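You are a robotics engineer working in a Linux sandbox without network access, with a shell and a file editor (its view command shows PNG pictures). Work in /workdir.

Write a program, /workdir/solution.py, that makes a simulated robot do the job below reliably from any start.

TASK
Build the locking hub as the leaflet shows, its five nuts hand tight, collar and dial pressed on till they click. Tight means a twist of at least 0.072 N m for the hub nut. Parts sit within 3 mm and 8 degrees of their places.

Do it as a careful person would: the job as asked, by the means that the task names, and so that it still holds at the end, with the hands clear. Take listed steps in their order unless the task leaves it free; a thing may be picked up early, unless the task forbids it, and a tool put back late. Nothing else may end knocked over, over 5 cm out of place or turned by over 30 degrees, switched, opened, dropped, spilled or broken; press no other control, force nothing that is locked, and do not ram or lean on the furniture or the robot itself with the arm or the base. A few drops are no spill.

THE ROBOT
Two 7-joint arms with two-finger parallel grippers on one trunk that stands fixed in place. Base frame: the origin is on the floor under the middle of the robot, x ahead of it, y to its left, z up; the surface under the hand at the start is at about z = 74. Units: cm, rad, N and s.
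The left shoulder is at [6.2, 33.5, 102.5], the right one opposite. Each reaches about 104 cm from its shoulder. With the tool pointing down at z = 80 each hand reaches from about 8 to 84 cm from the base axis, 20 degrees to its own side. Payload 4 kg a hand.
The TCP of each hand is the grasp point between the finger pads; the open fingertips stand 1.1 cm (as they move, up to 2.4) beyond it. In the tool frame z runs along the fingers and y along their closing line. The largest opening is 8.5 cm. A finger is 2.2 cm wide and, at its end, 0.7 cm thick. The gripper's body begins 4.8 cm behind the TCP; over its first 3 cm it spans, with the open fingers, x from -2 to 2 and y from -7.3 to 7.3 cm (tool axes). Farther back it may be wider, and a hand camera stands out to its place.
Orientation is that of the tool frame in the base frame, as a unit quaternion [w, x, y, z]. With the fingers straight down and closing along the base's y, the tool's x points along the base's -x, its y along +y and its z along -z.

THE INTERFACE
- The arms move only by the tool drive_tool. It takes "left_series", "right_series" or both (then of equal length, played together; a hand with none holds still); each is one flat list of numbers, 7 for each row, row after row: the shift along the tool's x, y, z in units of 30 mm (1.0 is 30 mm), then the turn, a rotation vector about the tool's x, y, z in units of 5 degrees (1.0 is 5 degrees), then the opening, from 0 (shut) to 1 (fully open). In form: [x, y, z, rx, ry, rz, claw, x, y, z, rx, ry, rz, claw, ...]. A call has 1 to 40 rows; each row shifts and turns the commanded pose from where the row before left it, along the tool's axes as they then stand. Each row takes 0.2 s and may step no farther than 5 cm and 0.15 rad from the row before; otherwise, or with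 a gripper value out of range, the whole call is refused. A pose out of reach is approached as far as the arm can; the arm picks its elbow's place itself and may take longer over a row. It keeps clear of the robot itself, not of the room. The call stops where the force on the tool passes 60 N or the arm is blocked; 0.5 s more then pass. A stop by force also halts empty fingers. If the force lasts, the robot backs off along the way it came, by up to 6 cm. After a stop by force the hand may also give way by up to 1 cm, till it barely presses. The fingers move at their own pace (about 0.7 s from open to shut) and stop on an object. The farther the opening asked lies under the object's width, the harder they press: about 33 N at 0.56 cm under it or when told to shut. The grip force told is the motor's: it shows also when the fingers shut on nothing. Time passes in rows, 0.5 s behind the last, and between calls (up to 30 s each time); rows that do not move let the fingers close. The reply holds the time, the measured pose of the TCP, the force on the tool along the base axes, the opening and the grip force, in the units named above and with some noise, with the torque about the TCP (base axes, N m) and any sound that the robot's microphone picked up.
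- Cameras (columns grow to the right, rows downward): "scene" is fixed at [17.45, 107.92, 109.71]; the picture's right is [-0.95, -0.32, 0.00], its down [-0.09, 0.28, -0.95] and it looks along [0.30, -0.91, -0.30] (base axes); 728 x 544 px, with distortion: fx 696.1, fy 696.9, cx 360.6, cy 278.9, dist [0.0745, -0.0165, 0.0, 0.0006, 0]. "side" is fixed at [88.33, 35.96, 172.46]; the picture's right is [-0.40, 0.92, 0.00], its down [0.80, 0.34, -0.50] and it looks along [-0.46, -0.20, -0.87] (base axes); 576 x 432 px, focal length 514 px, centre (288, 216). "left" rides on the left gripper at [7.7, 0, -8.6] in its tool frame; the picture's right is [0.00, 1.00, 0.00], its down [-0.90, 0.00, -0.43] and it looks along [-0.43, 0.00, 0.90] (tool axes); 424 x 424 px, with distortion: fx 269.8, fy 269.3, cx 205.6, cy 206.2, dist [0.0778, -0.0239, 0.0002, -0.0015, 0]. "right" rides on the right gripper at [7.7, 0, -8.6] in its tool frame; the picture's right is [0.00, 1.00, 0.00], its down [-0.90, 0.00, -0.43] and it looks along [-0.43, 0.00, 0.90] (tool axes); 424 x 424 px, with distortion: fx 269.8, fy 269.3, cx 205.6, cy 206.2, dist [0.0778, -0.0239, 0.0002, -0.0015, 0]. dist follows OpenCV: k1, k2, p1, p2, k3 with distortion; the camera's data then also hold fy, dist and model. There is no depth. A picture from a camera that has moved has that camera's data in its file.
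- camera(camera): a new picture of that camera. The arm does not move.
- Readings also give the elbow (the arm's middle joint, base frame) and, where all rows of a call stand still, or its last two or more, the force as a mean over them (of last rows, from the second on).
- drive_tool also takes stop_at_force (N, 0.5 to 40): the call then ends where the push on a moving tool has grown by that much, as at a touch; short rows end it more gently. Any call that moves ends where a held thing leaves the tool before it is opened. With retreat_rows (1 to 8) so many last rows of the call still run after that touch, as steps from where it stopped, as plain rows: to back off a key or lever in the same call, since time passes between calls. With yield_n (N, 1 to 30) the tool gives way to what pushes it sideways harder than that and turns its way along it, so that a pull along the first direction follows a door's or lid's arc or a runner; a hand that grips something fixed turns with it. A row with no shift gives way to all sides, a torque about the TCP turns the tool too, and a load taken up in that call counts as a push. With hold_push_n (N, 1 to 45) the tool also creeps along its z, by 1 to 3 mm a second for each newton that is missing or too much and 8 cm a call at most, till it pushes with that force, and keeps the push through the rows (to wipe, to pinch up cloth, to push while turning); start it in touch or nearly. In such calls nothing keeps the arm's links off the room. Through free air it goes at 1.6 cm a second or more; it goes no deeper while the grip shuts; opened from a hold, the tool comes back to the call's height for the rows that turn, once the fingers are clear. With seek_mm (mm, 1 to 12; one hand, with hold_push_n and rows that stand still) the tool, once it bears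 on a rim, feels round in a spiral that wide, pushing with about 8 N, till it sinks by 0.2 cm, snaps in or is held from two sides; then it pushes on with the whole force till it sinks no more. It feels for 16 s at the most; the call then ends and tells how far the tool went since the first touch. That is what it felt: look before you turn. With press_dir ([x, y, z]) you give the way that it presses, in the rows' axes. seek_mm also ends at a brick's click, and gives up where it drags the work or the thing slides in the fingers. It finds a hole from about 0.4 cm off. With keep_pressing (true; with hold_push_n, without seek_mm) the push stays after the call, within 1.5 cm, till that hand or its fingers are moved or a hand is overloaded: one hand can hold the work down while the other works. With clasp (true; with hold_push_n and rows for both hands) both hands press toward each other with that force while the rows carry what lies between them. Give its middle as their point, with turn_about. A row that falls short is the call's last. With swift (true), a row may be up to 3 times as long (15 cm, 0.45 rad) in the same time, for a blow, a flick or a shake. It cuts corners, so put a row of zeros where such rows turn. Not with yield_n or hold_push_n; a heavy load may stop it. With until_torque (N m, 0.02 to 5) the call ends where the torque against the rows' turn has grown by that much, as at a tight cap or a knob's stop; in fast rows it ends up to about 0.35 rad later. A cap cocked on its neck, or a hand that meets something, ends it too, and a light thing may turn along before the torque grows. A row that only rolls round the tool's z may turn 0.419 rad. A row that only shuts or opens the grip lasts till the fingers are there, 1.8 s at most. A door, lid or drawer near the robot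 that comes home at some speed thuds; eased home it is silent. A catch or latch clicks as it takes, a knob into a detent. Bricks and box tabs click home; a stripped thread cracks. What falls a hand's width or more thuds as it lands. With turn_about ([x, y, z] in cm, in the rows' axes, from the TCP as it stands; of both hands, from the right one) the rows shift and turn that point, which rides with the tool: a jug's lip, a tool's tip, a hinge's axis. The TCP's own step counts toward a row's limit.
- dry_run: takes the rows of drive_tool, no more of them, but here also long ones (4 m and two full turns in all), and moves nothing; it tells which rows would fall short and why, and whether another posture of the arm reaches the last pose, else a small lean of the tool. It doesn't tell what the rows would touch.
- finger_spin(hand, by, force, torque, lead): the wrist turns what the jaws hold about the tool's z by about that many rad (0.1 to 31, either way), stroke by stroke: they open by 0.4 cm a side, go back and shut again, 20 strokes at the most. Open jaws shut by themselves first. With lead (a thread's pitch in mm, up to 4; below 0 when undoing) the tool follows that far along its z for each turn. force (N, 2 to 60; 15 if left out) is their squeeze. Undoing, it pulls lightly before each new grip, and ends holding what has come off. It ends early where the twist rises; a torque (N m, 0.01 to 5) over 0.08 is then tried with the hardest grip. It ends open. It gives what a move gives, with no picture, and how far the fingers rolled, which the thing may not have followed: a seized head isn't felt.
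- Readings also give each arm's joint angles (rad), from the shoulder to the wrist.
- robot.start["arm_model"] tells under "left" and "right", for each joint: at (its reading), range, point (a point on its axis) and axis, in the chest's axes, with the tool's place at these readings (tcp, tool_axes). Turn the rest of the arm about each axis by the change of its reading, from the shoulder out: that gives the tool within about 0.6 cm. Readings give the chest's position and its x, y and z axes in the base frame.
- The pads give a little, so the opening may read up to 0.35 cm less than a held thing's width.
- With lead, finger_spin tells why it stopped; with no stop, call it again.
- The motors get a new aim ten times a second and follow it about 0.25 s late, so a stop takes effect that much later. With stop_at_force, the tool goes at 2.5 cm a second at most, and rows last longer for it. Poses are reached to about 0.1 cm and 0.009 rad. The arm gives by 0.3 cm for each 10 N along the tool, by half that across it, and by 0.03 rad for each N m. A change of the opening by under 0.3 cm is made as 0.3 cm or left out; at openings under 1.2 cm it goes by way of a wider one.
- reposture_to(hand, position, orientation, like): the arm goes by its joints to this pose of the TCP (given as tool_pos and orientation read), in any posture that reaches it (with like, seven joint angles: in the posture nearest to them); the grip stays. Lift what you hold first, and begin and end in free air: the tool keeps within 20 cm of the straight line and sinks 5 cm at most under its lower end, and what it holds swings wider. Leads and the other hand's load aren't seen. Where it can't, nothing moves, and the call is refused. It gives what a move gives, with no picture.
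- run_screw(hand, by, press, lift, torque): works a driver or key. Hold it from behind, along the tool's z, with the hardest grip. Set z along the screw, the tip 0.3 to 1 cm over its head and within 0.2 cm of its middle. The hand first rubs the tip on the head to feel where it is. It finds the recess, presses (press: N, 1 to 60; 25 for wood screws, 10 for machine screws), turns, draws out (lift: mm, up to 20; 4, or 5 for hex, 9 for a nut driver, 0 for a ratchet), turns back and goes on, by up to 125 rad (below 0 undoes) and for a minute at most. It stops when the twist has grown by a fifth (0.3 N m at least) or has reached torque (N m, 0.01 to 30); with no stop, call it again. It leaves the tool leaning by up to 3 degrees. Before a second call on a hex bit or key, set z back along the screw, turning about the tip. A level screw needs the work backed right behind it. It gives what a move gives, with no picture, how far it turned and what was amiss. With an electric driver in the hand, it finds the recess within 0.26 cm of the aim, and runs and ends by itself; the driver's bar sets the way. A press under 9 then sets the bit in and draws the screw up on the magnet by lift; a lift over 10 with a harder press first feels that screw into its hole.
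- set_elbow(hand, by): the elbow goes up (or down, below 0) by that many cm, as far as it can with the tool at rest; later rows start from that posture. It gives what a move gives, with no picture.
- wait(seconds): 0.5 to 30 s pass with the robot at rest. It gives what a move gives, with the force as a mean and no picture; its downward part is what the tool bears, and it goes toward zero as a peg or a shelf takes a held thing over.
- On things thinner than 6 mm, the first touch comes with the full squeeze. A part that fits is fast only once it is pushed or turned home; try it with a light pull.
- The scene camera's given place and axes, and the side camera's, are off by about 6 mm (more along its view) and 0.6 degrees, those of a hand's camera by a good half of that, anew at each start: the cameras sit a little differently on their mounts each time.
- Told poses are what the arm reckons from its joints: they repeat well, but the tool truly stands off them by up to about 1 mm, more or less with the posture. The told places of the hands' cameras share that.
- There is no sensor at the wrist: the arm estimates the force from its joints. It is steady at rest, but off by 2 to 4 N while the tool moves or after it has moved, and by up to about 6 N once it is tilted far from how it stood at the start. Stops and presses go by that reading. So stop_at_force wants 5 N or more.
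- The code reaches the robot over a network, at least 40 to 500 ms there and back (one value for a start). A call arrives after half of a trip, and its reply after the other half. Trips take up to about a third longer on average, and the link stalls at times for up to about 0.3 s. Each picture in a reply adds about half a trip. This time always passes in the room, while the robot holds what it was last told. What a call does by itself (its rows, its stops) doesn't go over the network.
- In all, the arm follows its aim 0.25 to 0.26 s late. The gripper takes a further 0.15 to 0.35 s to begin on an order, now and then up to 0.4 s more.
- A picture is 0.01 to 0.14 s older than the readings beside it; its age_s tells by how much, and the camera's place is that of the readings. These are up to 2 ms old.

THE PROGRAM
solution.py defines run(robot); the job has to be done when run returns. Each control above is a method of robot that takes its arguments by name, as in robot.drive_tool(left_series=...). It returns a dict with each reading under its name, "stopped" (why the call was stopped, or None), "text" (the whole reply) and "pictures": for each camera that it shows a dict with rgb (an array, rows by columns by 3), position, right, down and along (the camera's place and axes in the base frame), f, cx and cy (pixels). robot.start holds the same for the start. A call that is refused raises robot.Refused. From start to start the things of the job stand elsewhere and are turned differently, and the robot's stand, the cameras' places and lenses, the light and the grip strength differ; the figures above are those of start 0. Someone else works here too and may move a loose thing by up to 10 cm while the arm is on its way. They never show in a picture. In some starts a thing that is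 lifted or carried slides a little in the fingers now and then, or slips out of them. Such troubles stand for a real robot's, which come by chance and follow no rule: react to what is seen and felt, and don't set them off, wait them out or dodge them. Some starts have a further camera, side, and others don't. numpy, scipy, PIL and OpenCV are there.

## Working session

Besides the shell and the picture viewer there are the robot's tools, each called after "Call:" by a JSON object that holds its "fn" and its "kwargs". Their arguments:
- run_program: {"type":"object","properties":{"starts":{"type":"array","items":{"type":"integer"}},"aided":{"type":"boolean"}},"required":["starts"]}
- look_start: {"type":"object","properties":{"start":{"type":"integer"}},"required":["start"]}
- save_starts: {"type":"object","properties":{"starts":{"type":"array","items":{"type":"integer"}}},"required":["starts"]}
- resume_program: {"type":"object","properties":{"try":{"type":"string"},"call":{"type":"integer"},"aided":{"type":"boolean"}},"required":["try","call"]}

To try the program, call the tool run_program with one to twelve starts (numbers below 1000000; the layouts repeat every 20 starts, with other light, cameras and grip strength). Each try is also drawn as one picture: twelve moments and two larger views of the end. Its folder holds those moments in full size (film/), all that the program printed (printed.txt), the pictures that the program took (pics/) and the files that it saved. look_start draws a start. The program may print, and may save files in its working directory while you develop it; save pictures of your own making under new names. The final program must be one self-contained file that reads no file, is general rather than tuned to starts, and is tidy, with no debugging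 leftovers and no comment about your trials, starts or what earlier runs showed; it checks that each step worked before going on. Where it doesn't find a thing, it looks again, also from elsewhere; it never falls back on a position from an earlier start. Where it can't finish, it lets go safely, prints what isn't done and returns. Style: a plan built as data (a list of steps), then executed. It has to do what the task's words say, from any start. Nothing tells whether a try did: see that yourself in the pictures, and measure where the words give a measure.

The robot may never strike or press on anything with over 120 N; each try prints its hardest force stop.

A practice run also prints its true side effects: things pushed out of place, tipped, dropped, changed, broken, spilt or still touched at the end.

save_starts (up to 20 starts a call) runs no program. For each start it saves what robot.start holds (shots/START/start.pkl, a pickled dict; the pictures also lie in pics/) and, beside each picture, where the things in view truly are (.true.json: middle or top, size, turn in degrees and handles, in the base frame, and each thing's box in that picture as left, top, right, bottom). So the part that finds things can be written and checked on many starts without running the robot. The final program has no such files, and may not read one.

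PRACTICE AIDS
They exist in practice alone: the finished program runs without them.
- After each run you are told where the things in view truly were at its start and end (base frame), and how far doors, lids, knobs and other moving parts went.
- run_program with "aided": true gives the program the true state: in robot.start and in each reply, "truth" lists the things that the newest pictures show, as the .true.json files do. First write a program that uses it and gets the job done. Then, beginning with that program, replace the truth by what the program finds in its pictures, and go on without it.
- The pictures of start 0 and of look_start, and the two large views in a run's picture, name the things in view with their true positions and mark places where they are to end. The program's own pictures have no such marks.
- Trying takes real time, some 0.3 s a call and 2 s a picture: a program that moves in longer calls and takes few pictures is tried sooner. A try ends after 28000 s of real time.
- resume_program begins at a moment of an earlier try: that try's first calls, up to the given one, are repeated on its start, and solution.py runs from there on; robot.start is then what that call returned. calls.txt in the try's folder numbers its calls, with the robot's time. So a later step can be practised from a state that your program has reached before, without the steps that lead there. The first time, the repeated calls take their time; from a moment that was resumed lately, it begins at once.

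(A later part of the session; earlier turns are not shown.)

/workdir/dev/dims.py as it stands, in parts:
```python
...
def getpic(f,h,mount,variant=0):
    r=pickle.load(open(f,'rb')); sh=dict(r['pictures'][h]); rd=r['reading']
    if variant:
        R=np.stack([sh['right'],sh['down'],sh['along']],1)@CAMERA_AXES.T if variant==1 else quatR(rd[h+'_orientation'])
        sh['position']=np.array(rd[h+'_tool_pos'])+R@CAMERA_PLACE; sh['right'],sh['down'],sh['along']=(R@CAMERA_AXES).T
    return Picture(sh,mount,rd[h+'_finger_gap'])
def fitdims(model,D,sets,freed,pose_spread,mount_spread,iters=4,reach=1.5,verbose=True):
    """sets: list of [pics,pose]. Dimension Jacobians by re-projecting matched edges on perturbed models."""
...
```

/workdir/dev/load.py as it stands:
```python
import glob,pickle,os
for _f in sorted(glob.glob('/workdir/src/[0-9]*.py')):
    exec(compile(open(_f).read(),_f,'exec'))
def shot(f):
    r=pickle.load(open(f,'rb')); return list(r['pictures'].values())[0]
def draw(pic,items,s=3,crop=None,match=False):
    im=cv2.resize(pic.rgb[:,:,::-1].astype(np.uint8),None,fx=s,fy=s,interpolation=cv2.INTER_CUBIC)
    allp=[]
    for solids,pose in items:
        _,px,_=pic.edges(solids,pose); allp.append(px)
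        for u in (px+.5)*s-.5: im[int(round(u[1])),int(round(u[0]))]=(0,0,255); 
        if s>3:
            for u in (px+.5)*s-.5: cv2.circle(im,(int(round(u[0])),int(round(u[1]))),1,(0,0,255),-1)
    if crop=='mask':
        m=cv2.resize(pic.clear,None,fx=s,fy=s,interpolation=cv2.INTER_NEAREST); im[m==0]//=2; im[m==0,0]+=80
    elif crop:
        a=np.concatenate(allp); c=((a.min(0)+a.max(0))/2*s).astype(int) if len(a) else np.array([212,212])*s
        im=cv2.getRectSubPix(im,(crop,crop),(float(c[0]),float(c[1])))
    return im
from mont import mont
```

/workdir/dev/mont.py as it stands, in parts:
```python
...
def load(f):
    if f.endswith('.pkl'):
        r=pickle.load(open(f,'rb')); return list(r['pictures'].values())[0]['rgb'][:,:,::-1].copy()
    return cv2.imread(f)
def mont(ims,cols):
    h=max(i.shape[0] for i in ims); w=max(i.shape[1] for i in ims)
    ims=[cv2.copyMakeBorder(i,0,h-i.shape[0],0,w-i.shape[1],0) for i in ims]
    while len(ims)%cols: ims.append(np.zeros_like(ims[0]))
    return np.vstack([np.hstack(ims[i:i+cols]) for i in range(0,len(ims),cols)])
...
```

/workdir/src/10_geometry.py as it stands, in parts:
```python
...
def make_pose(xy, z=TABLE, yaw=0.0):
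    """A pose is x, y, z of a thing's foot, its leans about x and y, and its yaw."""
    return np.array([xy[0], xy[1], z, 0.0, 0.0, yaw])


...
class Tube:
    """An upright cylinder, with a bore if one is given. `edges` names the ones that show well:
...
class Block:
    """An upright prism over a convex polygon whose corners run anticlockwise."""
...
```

View /workdir/dev/a.png

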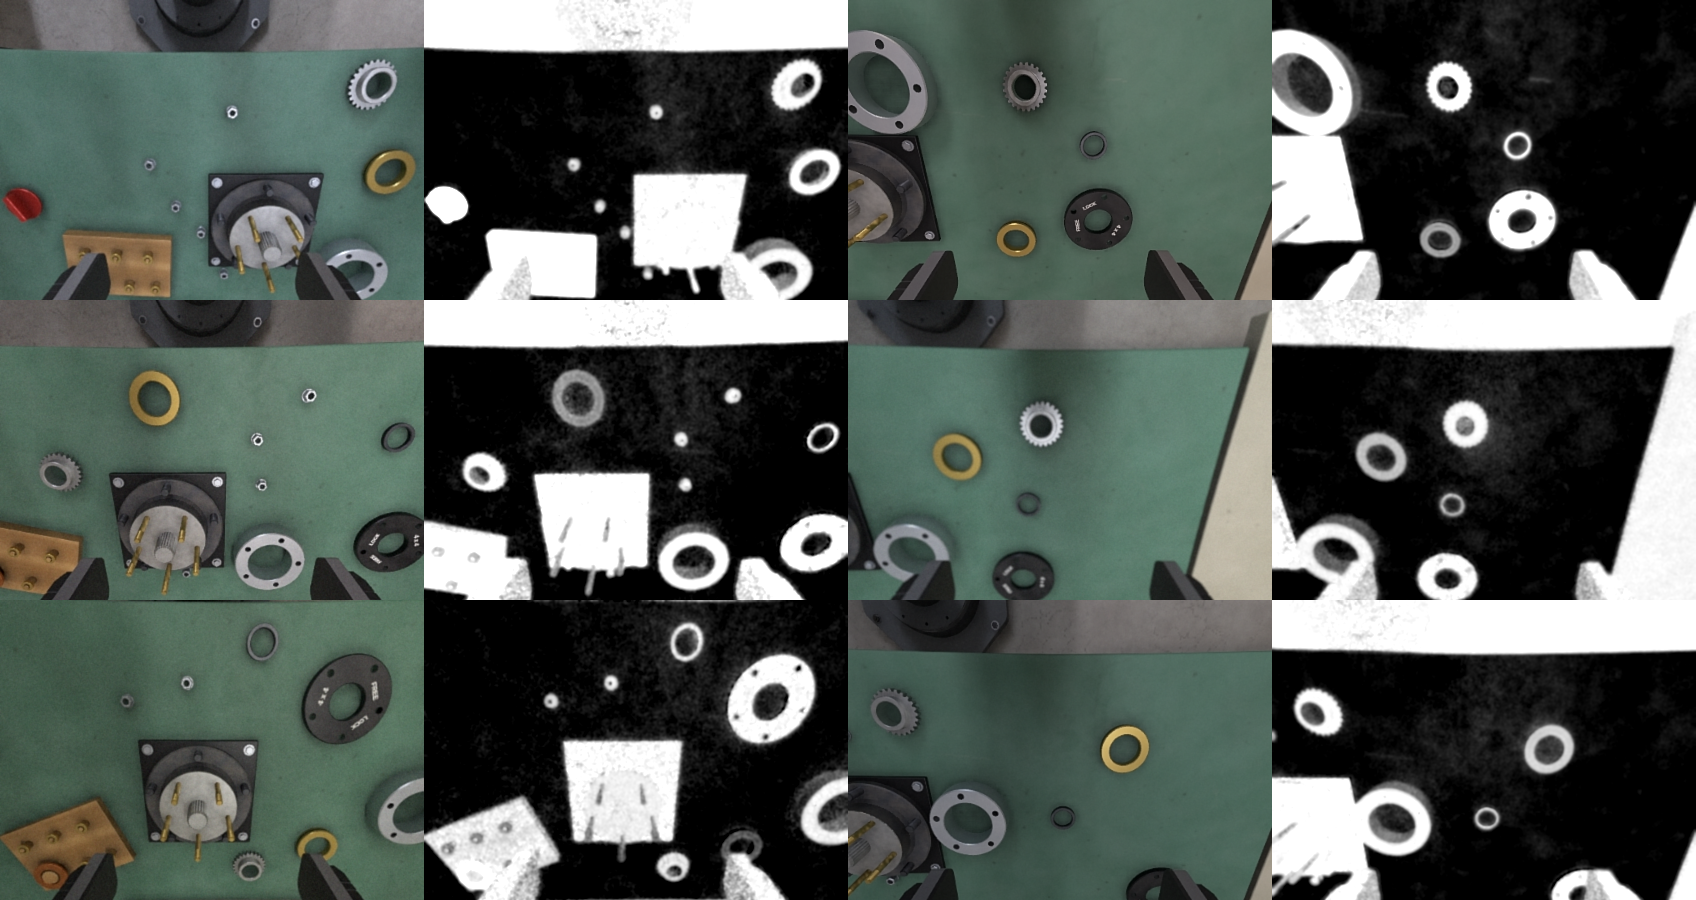

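```bash
cd /workdir/dev; cat > dims3.py <<'E'
from dims import *
D0,fits=pickle.load(open('hubfit1.pkl','rb'))
M={(s,h):fits[i*2+j][1] for i,s in enumerate((0,20,40)) for j,h in enumerate(('left','right'))}
def model(D):
    S=[Block([(D['x1'],D['y1']),(D['x0'],D['y1']),(D['x0'],D['y0']),(D['x1'],D['y0'])],0,D['h'],'tb')]
    for a in [(-5,0),(0,0),(5,0),(-6.2,6.2),(-1.8,6.2)]:
        S+=[Tube(0.65,D['h'],3.0,at=a,edges=''),Tube(D['sr'],3.0,3.5,D['sb'],at=a,edges='tib'),Tube(D['pr'],3.0,D['pz'],at=a,edges='t')]
    a=(4.4,6.0)
    S+=[Tube(D['wr'],3.0,3.4,D['wb'],at=a,edges='tib'),Tube(D['qr'],3.0,D['qz'],at=a,edges='t')]
    return S
D=dict(x0=-8,x1=8,y0=-2.6,y1=8.6,h=1.5,sr=.85,sb=.45,pr=.3,pz=3.5,wr=2.6,wb=1.48,qr=1.3,qz=3.4)
sets=[]
for s in (0,20,40):
    pics=[getpic(f'../runs/006_start{s}/rack{i}.pkl','right',M[s,'right'],1) for i in range(4)]
    q,sh=fit(pics,model(D)[1:],make_pose((47.8,-15.6),73.8,np.radians(-63)),[1,1,0.2,0,0,.1]); sets.append([pics,q])
D=fitdims(model,D,sets,['x0','x1','y0','y1','h'],[.01,.01,0.01,0,0,.001],None,iters=6,reach=10)
D=fitdims(model,D,sets,list(D),[1,1,0.2,0,0,.1],None,iters=10,reach=2)
print([np.round(q[[0,1,2,5]],3) for _,q in sets])
cv2.imwrite('a.png',mont([draw(sets[1][0][k],[(model(D),sets[1][1])],3.1,900) for k in (0,3)],2))
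E
python3 dims3.py
```

```text
{'x0': -8.004, 'x1': 8.65, 'y0': -2.759, 'y1': 9.299, 'h': 1.501, 'sr': 0.85, 'sb': 0.45, 'pr': 0.3, 'pz': 3.5, 'wr': 2.6, 'wb': 1.48, 'qr': 1.3, 'qz': 3.4} [(0.39, 0.733), (0.41, 0.677), (0.38, 0.731)]
{'x0': -7.966, 'x1': 8.574, 'y0': -2.792, 'y1': 9.263, 'h': 1.676, 'sr': 0.831, 'sb': 0.465, 'pr': 0.318, 'pz': 3.564, 'wr': 2.586, 'wb': 1.47, 'qr': 1.254, 'qz': 3.516} [(0.75, 0.346), (0.77, 0.364), (0.64, 0.438)]
[array([ 47.775, -15.566,  73.9  ,  -1.109]), array([ 47.751, -15.516,  73.886,  -1.104]), array([ 47.702, -15.577,  73.923,  -1.109])]
```

View /workdir/dev/a.png

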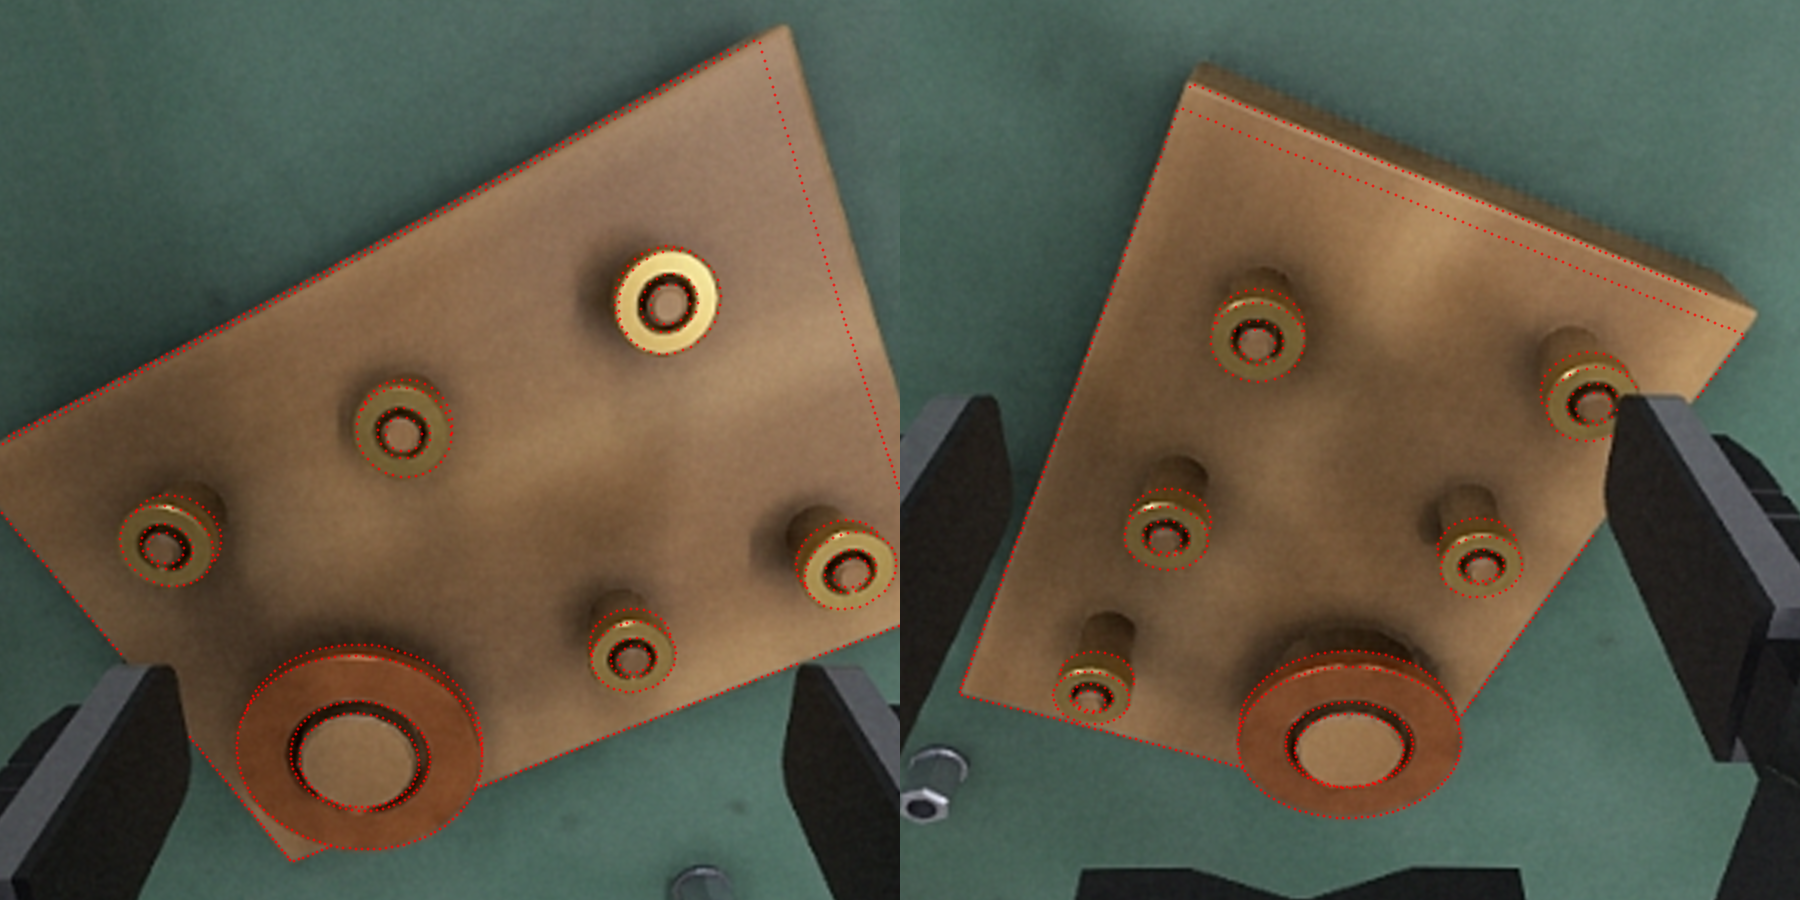

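```bash
cd /workdir; ls; ls src dev runs; cat src/00_head.py src/10_geometry.py src/20_models.py
```

```text
dev
pics
runs
shots
solution.py
src
start0
dev:
a.png
b.png
ba0.py
c.png
d.png
dims.py
dims2.py
dims3.py
e1.py
e2.py
e3.py
e4.py
e5.py
geo.py
hubfit0.pkl
hubfit1.pkl
lib0.py
load.py
mont.py
t1.py
t2.py
t3.py
truth.py
up.py

runs:
002_start0
003_start0
004_start0
005_start21
005_start22
005_start23
005_start24
005_start25
005_start26
005_start27
005_start28
005_start29
005_start31
005_start34
005_start39
006_start0
006_start20
006_start40

src:
00_head.py
10_geometry.py
20_models.py
30_vision.py
import itertools
import math

import cv2
import numpy as np
from scipy.spatial.transform import Rotation

TABLE = 74.0


# ----------------------------------------------------------------------------- geometry

def turn(vector):
    return Rotation.from_rotvec(vector).as_matrix()


def turn_z(angle):
    return turn([0.0, 0.0, angle])


def pointing_down(yaw):
    """Tool axes with the fingers straight down; at yaw 0 the camera is on the robot's side."""
    return turn_z(yaw) @ np.diag([-1.0, 1.0, -1.0])


def wrap(angle, period=2 * math.pi):
    return (angle + period / 2) % period - period / 2


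def polar(radius, angle):
    return np.stack([radius * np.cos(angle), radius * np.sin(angle)], -1)


def length(vector):
    return float(np.linalg.norm(vector))


def make_pose(xy, z=TABLE, yaw=0.0):
    """A pose is x, y, z of a thing's foot, its leans about x and y, and its yaw."""
    return np.array([xy[0], xy[1], z, 0.0, 0.0, yaw])


def axes_of(pose):
    return turn([pose[3], pose[4], 0.0]) @ turn_z(pose[5])


def to_world(pose, points):
    return np.asarray(points) @ axes_of(pose).T + pose[:3]


def to_local(pose, points):
    return (np.asarray(points) - pose[:3]) @ axes_of(pose)


def pose_from(position, axes):
    lean = np.cross([0.0, 0.0, 1.0], axes[:, 2])
    lean *= math.atan2(length(lean), axes[2, 2]) / max(length(lean), 1e-9)
    flat = turn(lean).T @ axes
    return np.r_[position, lean[:2], math.atan2(flat[1, 0], flat[0, 0])]


def with_z(xy, z):
    xy = np.asarray(xy, float)
    return np.concatenate([xy, np.broadcast_to(z, xy.shape[:-1])[..., None]], -1)


class Tube:
    """An upright cylinder, with a bore if one is given. `edges` names the ones that show well:
    t top rim, i top of the bore, b bottom rim, j bottom of the bore, s sides."""

    def __init__(self, radius, z0, z1, bore=0.0, at=(0.0, 0.0), edges="tibs"):
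        self.radius, self.z0, self.z1, self.bore = radius, z0, z1, bore
        self.at, self.edges = np.array(at, float), edges

    def moved(self, xy, z):
        return Tube(self.radius, self.z0 + z, self.z1 + z, self.bore, self.at + xy, self.edges)

    def outline(self, eye, spacing):
        """Points on the edges and the edges' directions there."""
        rims = {"t": (self.radius, self.z1), "b": (self.radius, self.z0),
                "i": (self.bore, self.z1), "j": (self.bore, self.z0)}
        for key, (radius, z) in rims.items():
            if key in self.edges and radius > 0:
                angle = np.linspace(0, 2 * math.pi, max(12, int(2 * math.pi * radius / spacing)), False)
                yield with_z(self.at + polar(radius, angle), z), with_z(polar(1.0, angle + math.pi / 2), 0.0)
        away = eye[:2] - self.at
        if "s" in self.edges and length(away) > 1.5 * self.radius:
            z = np.arange(self.z0 + spacing, self.z1 - spacing / 2, 2 * spacing)
            for side in (-1, 1):
                angle = math.atan2(away[1], away[0]) + side * math.acos(self.radius / length(away))
                foot = np.tile(self.at + polar(self.radius, angle), (len(z), 1))
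                yield with_z(foot, z), np.tile([0.0, 0.0, 1.0], (len(z), 1))

    def hides(self, points, eye, skin=0.012):
        ray = eye - points
        rise = np.maximum(ray[:, 2], 1e-6)
        enter = np.clip((self.z0 + skin - points[:, 2]) / rise, 0, 1)
        leave = np.clip((self.z1 - skin - points[:, 2]) / rise, 0, 1)
        start, flat = points[:, :2] - self.at, ray[:, :2]
        nearest = np.clip(-(start * flat).sum(1) / ((flat * flat).sum(1) + 1e-9), enter, leave)
        near, first, last = (np.hypot(*(start + t[:, None] * flat).T) for t in (nearest, enter, leave))
        return (leave > enter) & (near < self.radius - skin) & (np.maximum(first, last) > self.bore + skin)

    def distance(self, points):
        """How far points lie outside it; the bore counts as filled."""
        out = np.hypot(*(points[:, :2] - self.at).T) - self.radius
        return np.maximum(out, points[:, 2] - self.z1)


class Block:
    """An upright prism over a convex polygon whose corners run anticlockwise."""

    def __init__(self, corners, z0, z1, edges="tbs"):
        self.corners, self.z0, self.z1, self.edges = np.array(corners, float), z0, z1, edges
        self.sides = np.roll(self.corners, -1, 0) - self.corners
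        self.normals = self.sides[:, ::-1] * [1, -1] / np.hypot(*self.sides.T)[:, None]
        self.offsets = (self.normals * self.corners).sum(1)

    def moved(self, xy, z):
        return Block(self.corners + xy, self.z0 + z, self.z1 + z, self.edges)

    def outline(self, eye, spacing):
        for corner, side in zip(self.corners, self.sides):
            count = max(2, int(length(side) / spacing))
            along = corner + side * ((np.arange(count) + 0.5) / count)[:, None]
            for key, z in (("t", self.z1), ("b", self.z0)):
                if key in self.edges:
                    yield with_z(along, z), with_z(np.tile(side / length(side), (count, 1)), 0.0)
            if "s" in self.edges:
                z = np.arange(self.z0 + spacing, self.z1 - spacing / 2, 2 * spacing)
                yield with_z(np.tile(corner, (len(z), 1)), z), np.tile([0.0, 0.0, 1.0], (len(z), 1))

    def hides(self, points, eye, skin=0.012):
        normals = np.r_[with_z(self.normals, 0.0), [[0, 0, 1], [0, 0, -1]]]
        room = np.r_[self.offsets, self.z1, -self.z0] - skin - points @ normals.T
        rate = (eye - points) @ normals.T
        cross = room / np.where(np.abs(rate) < 1e-9, 1e-9, rate)
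        enter = np.where(rate < 0, cross, 0).max(1)
        leave = np.where(rate >= 0, cross, 1).min(1)
        return leave > np.maximum(enter, 0)

    def distance(self, points):
        out = (points[:, :2] @ self.normals.T - self.offsets).max(1)
        return np.maximum(out, points[:, 2] - self.z1)


def rectangle(half_x, half_y):
    return [(half_x, half_y), (-half_x, half_y), (-half_x, -half_y), (half_x, -half_y)]


def fingertip(gap):
    """How far the fingertips stand beyond the TCP at this opening."""
    return math.sqrt(5.715 ** 2 - (gap / 2 - 0.49) ** 2) - 3.26


# ----------------------------------------------------------------------------- the hand

CAMERA_PLACE = np.array([7.7, 0.0, -8.6])
CAMERA_AXES = turn([0.0, -0.4455, 0.0]) @ turn_z(math.pi / 2)


def hand_boxes(gap):
    """The fingers, their links and the gripper's body, as x, y and z ranges in tool axes."""
    tip, inner = fingertip(gap), gap / 2
    boxes = [((-3.0, 3.0), (-3.8, 3.8), (-7.8, -6.0))]
    for x, y0, y1, z0, z1 in ((1.1, inner, inner + 0.75, tip - 3.8, tip),
                              (0.8, inner + 0.7, inner + 1.5, tip - 3.8, tip - 0.9),
                              (1.4, inner + 0.4, inner + 3.0, tip - 6.0, tip - 3.6),
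                              (2.0, max(inner - 1.0, 0.0), inner + 3.2, -7.8, tip - 4.2)):
        boxes += [((-x, x), (y0, y1), (z0, z1)), ((-x, x), (-y1, -y0), (z0, z1))]
    return boxes
```

```bash
cd /workdir; cat src/30_vision.py; cat dev/load.py dev/lib0.py dev/truth.py dev/mont.py
```

```text
# ----------------------------------------------------------------------------- pictures

class Picture:
    """A hand camera's picture. `mount` is the hand's correction of the told camera pose."""

    def __init__(self, shot, mount, gap):
        self.rgb = np.asarray(shot["rgb"], np.float32)
        self.soft = cv2.GaussianBlur(self.rgb, (0, 0), 0.7)
        self.told_place = np.array(shot["position"], float)
        told = np.stack([shot["right"], shot["down"], shot["along"]], 1)
        self.told_axes = Rotation.from_matrix(told).as_matrix()
        self.focal = np.array([shot["f"], shot.get("fy", shot["f"])], float)
        self.centre = np.array([shot["cx"], shot["cy"]], float)
        self.dist = np.array(shot.get("dist", np.zeros(5)), float)
        self.mount = mount
        self.tool_axes = self.told_axes @ CAMERA_AXES.T
        self.tool_place = self.told_place - self.tool_axes @ CAMERA_PLACE
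        self.clear = self.past_gripper(gap)

    def camera(self, mount=None):
        mount = self.mount if mount is None else mount
        return self.told_place + self.told_axes @ mount[:3], self.told_axes @ turn(mount[3:])

    def project(self, points, mount=None):
        place, axes = self.camera(mount)
        seen = (points - place) @ axes
        depth = np.maximum(seen[..., 2], 0.5)
        x, y = np.clip(seen[..., 0] / depth, -1.3, 1.3), np.clip(seen[..., 1] / depth, -1.3, 1.3)
        k1, k2, p1, p2, k3 = self.dist
        r2 = x * x + y * y
        radial = 1 + r2 * (k1 + r2 * (k2 + r2 * k3))
        u = x * radial + 2 * p1 * x * y + p2 * (r2 + 2 * x * x)
        v = y * radial + p1 * (r2 + 2 * y * y) + 2 * p2 * x * y
        return np.stack([u, v], -1) * self.focal + self.centre

    def past_gripper(self, gap):
        """Mask of the pixels that the hand itself does not cover."""
        mask = np.full(self.rgb.shape[:2], 255, np.uint8)
        for box in hand_boxes(gap):
            corners = np.array(list(itertools.product(*box)))
            pixels = self.project(corners @ self.tool_axes.T + self.tool_place)
            cv2.fillConvexPoly(mask, cv2.convexHull(np.round(pixels).astype(np.int32)), 0)
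        margin = 5 if self.mount.any() else 35
        return cv2.erode(mask, np.ones((margin, margin), np.uint8))

    def sample(self, image, pixels, mode=cv2.INTER_LINEAR):
        flat = pixels.reshape(-1, 2).astype(np.float32)
        grid = np.pad(flat, ((0, 1024 - len(flat) % 1024), (0, 0))).reshape(-1, 1024, 2)
        values = cv2.remap(image, grid, None, mode).reshape(-1, *image.shape[2:])
        return values[:len(flat)].reshape(*pixels.shape[:-1], *image.shape[2:])

    def shows(self, pixels):
        inside = ((pixels > 4) & (pixels < np.array(self.rgb.shape[1::-1]) - 5)).all(-1)
        return inside & (self.sample(self.clear, pixels, cv2.INTER_NEAREST) > 0)

    def edges(self, solids, pose, pitch=2.0):
        """The model's edge points that are in view, with their pixels and normals in the picture."""
        eye = to_local(pose, self.camera()[0])
        spacing = pitch * length(eye) / self.focal[0]
        pieces = [piece for solid in solids for piece in solid.outline(eye, spacing)]
        points, along = (np.concatenate(column) for column in zip(*pieces))
        pixels = self.project(to_world(pose, points))
        keep = self.shows(pixels)
        for solid in solids:
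            keep &= ~solid.hides(points, eye)
        points, pixels = points[keep], pixels[keep]
        run = self.project(to_world(pose, points + 0.01 * along[keep])) - pixels
        normals = run[:, ::-1] * [1, -1] / (np.hypot(*run.T)[:, None] + 1e-9)
        return points, pixels, normals

    def contrast(self, pixels, normals):
        """Colour change across an edge, per pixel and relative to the brightness there."""
        one, other = (self.sample(self.soft, pixels + side * 0.6 * normals) for side in (-1, 1))
        return np.linalg.norm(one - other, axis=-1) / (1.2 * ((one + other).mean(-1) / 2 + 40))

    def match(self, solids, pose, reach):
        """For each model edge point, the picture's edge within `reach` pixels, and its weight."""
        points, pixels, normals = self.edges(solids, pose)
        steps = np.arange(-reach - 0.5, reach + 0.51, 0.5)
        profile = self.contrast(pixels[:, None] + steps[:, None] * normals[:, None], normals[:, None])
        before, middle, after = profile[:, :-2], profile[:, 1:-1], profile[:, 2:]
        peaks = (middle >= before) & (middle > after)
        merit = peaks * np.sqrt(middle) * np.exp(-0.7 * (steps[1:-1] / reach) ** 2)
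        best = np.arange(len(points)), merit.argmax(1)
        bend = np.minimum((before - 2 * middle + after)[best], -1e-6)
        offset = steps[1:-1][best[1]] + np.clip(0.25 * (before - after)[best] / bend, -0.3, 0.3)
        weight = peaks[best] * np.clip((middle[best] - 0.03) / 0.12, 0, 1)
        return points, pixels + offset[:, None] * normals, normals, weight


def scan(picture, solids, pose, span, step, yaws=(0.0,)):
    """The shift and turn of a pose that lays the model's edges best on the picture's."""
    line = np.arange(-span, span + step / 2, step)
    shifts = with_z(np.stack(np.meshgrid(line, line), -1).reshape(-1, 2), 0.0)
    best_score, best_pose = 0.0, pose
    for yaw in yaws:
        turned = pose + [0, 0, 0, 0, 0, yaw]
        points, _, normals = picture.edges(solids, turned, pitch=4.0)
        if len(points) < 8:
            continue
        pixels = picture.project(to_world(turned, points) + shifts[:, None])
        contrast = picture.contrast(pixels, normals)
        scores = (contrast / (contrast + 0.12)).mean(1)
        if scores.max() > best_score:
            best_score, best_pose = scores.max(), turned + np.r_[shifts[scores.argmax()], 0, 0, 0]
    return best_pose, best_score


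def fit(pictures, solids, pose, spread, mount_spread=None, reaches=(4.0, 2.5, 1.5, 1.5)):
    """Fits a pose to the edges in the pictures. `spread` tells how far each of its six numbers may
    be off (0: fixed). With `mount_spread` the camera's mount is fitted too, in place.
    Returns the pose and the share of the model's edges that were found where they belong."""
    mount = pictures[0].mount
    spread = np.r_[spread, np.zeros(6) if mount_spread is None else mount_spread]
    free = np.flatnonzero(spread)
    prior = np.r_[pose, np.zeros(6)]
    state = np.r_[pose, mount]
    share = 0.0
    for reach in reaches:
        matches = [picture.match(solids, state[:6], reach) for picture in pictures]
        weight = np.concatenate([match[3] for match in matches])
        if len(weight) < 12:
            return state[:6], 0.0

        def misses(x):
            return np.concatenate([((picture.project(to_world(x[:6], points), x[6:]) - found) * normals).sum(1)
                                   for picture, (points, found, normals, _) in zip(pictures, matches)])

        miss = misses(state)
        slopes = np.stack([(misses(state + 1e-4 * np.eye(12)[k]) - miss) / 1e-4 for k in free], 1)
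        change = np.zeros(len(free))
        for _ in range(6):
            robust = 0.3 * weight / (1 + ((miss + slopes @ change) / (0.3 * reach)) ** 2)
            normal = slopes.T @ (slopes * robust[:, None]) + np.diag(spread[free] ** -2.0)
            change = -np.linalg.solve(normal, slopes.T @ (robust * miss) + (state - prior)[free] / spread[free] ** 2)
        state[free] += change
        if mount_spread is not None:
            mount[:] = state[6:]
        share = float(np.mean(np.minimum(3 * weight, 1) * (np.abs(miss + slopes @ change) < 0.9)))
    return state[:6], share


import glob,pickle,os
for _f in sorted(glob.glob('/workdir/src/[0-9]*.py')):
    exec(compile(open(_f).read(),_f,'exec'))
def shot(f):
    r=pickle.load(open(f,'rb')); return list(r['pictures'].values())[0]
def draw(pic,items,s=3,crop=None,match=False):
    im=cv2.resize(pic.rgb[:,:,::-1].astype(np.uint8),None,fx=s,fy=s,interpolation=cv2.INTER_CUBIC)
    allp=[]
    for solids,pose in items:
        _,px,_=pic.edges(solids,pose); allp.append(px)
        for u in (px+.5)*s-.5: im[int(round(u[1])),int(round(u[0]))]=(0,0,255); 
        if s>3:
            for u in (px+.5)*s-.5: cv2.circle(im,(int(round(u[0])),int(round(u[1]))),1,(0,0,255),-1)
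    if crop=='mask':
        m=cv2.resize(pic.clear,None,fx=s,fy=s,interpolation=cv2.INTER_NEAREST); im[m==0]//=2; im[m==0,0]+=80
    elif crop:
        a=np.concatenate(allp); c=((a.min(0)+a.max(0))/2*s).astype(int) if len(a) else np.array([212,212])*s
        im=cv2.getRectSubPix(im,(crop,crop),(float(c[0]),float(c[1])))
    return im
from mont import mont
import math, time, os, pickle
import numpy as np, cv2
from scipy.spatial.transform import Rotation as Rot

def quatR(q): return Rot.from_quat([q[1],q[2],q[3],q[0]]).as_matrix()
def Rz(a): return Rot.from_rotvec([0,0,a]).as_matrix()
DOWN=np.diag([-1.,1.,-1.])
def down(yaw=0.,pitch=0.):
    return Rz(yaw)@Rot.from_rotvec([0,pitch,0]).as_matrix()@DOWN
class Arm:
    def __init__(s,robot,name):
        s.robot=robot; s.name=name; s.open=1.0; s.take(robot.start)
    def take(s,r):
        s.r=r; s.p=np.array(r[s.name+'_tool_pos'],float); s.R=quatR(r[s.name+'_orientation']); return r
    def rows(s,p,R,step=4.0,turn=0.13,n=None,opening=None):
        if opening is not None: s.open=opening
        rv=Rot.from_matrix(s.R.T@R).as_rotvec(); d=np.array(p,float)-s.p
        n=n or max(1,int(math.ceil(max(np.linalg.norm(d)/step,np.linalg.norm(rv)/turn))))
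        out=[]
        for i in range(n):
            Ri=s.R@Rot.from_rotvec(rv*i/n).as_matrix()
            out+=list(Ri.T@d/n/3.0)+list(np.degrees(rv/n)/5)+[s.open]
        return [float(x) for x in out]
    def drive(s,rows,**kw):
        return s.take(s.robot.drive_tool(**{s.name+'_series':rows},**kw))
    def go(s,p,R=None,step=4.0,opening=None,**kw):
        R=s.R if R is None else R
        r=s.drive(s.rows(p,R,step,opening=opening),**kw)
        if r['stopped'] or np.linalg.norm(s.p-p)>0.3: print(s.name,'go',np.round(p,2),'err',np.round(s.p-p,3),np.round(Rot.from_matrix(s.R@R.T).as_rotvec(),4),r['stopped'],'t',r['t'],r[s.name+'_joint angles'],'F',r[s.name+'_wrist_force'], list(r.get('pictures',{})))
        return r
    def pic(s,tag):
        r=s.robot.camera(camera=s.name)
        pickle.dump(dict(r,reading={k:v for k,v in s.r.items() if k!='pictures'}),open(tag+'.pkl','wb'))
        return r
import json,glob,pickle
def truth(s):
    out={}
    for f in glob.glob(f'/workdir/shots/{s}/pics/*.true.json'):
        for t in json.load(open(f))['things']:
            out[(t['name'],tuple(t['centre']))]=t
    return list(out.values())
if __name__=='__main__':
    for s in range(20):
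        T=truth(s)
        d=pickle.load(open(f'/workdir/shots/{s}/start.pkl','rb'))
        print(s,'L',d['left_tool_pos'],'R',d['right_tool_pos'],d['chest position'],list(d['pictures']))
        by={}
        for t in T: by.setdefault(t['name'],[]).append(t)
        print('   ',' | '.join(n.split()[-1]+' '+' '.join('(%.0f,%.0f)'%tuple(t['centre'][:2]) for t in v)+(' z%.1f'%v[0]['foot_top_z'][0] if n in('hub nut','thrust washer') else '') for n,v in sorted(by.items())))
import sys,cv2,pickle,numpy as np
def load(f):
    if f.endswith('.pkl'):
        r=pickle.load(open(f,'rb')); return list(r['pictures'].values())[0]['rgb'][:,:,::-1].copy()
    return cv2.imread(f)
def mont(ims,cols):
    h=max(i.shape[0] for i in ims); w=max(i.shape[1] for i in ims)
    ims=[cv2.copyMakeBorder(i,0,h-i.shape[0],0,w-i.shape[1],0) for i in ims]
    while len(ims)%cols: ims.append(np.zeros_like(ims[0]))
    return np.vstack([np.hstack(ims[i:i+cols]) for i in range(0,len(ims),cols)])
if __name__=='__main__':
    out,cols,s=sys.argv[1],int(sys.argv[2]),float(sys.argv[3]); fs=sys.argv[4:]
    crop=None;rot=False
    if fs[0]=='rot': rot=True; fs=fs[1:]
    if fs[0].startswith('c='): crop=list(map(int,fs[0][2:].split(','))); fs=fs[1:]
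    ims=[]
    for f in fs:
        im=load(f)
        if crop: im=im[crop[1]:crop[3],crop[0]:crop[2]]
        if rot: im=im[::-1,::-1]
        im=cv2.resize(im,None,fx=s,fy=s,interpolation=cv2.INTER_CUBIC if s>1 else cv2.INTER_AREA)
        cv2.putText(im,f.split('/')[-1][:-4],(3,12),0,0.45,(0,255,255),1)
        ims.append(im)
    cv2.imwrite(out,mont(ims,cols))
```

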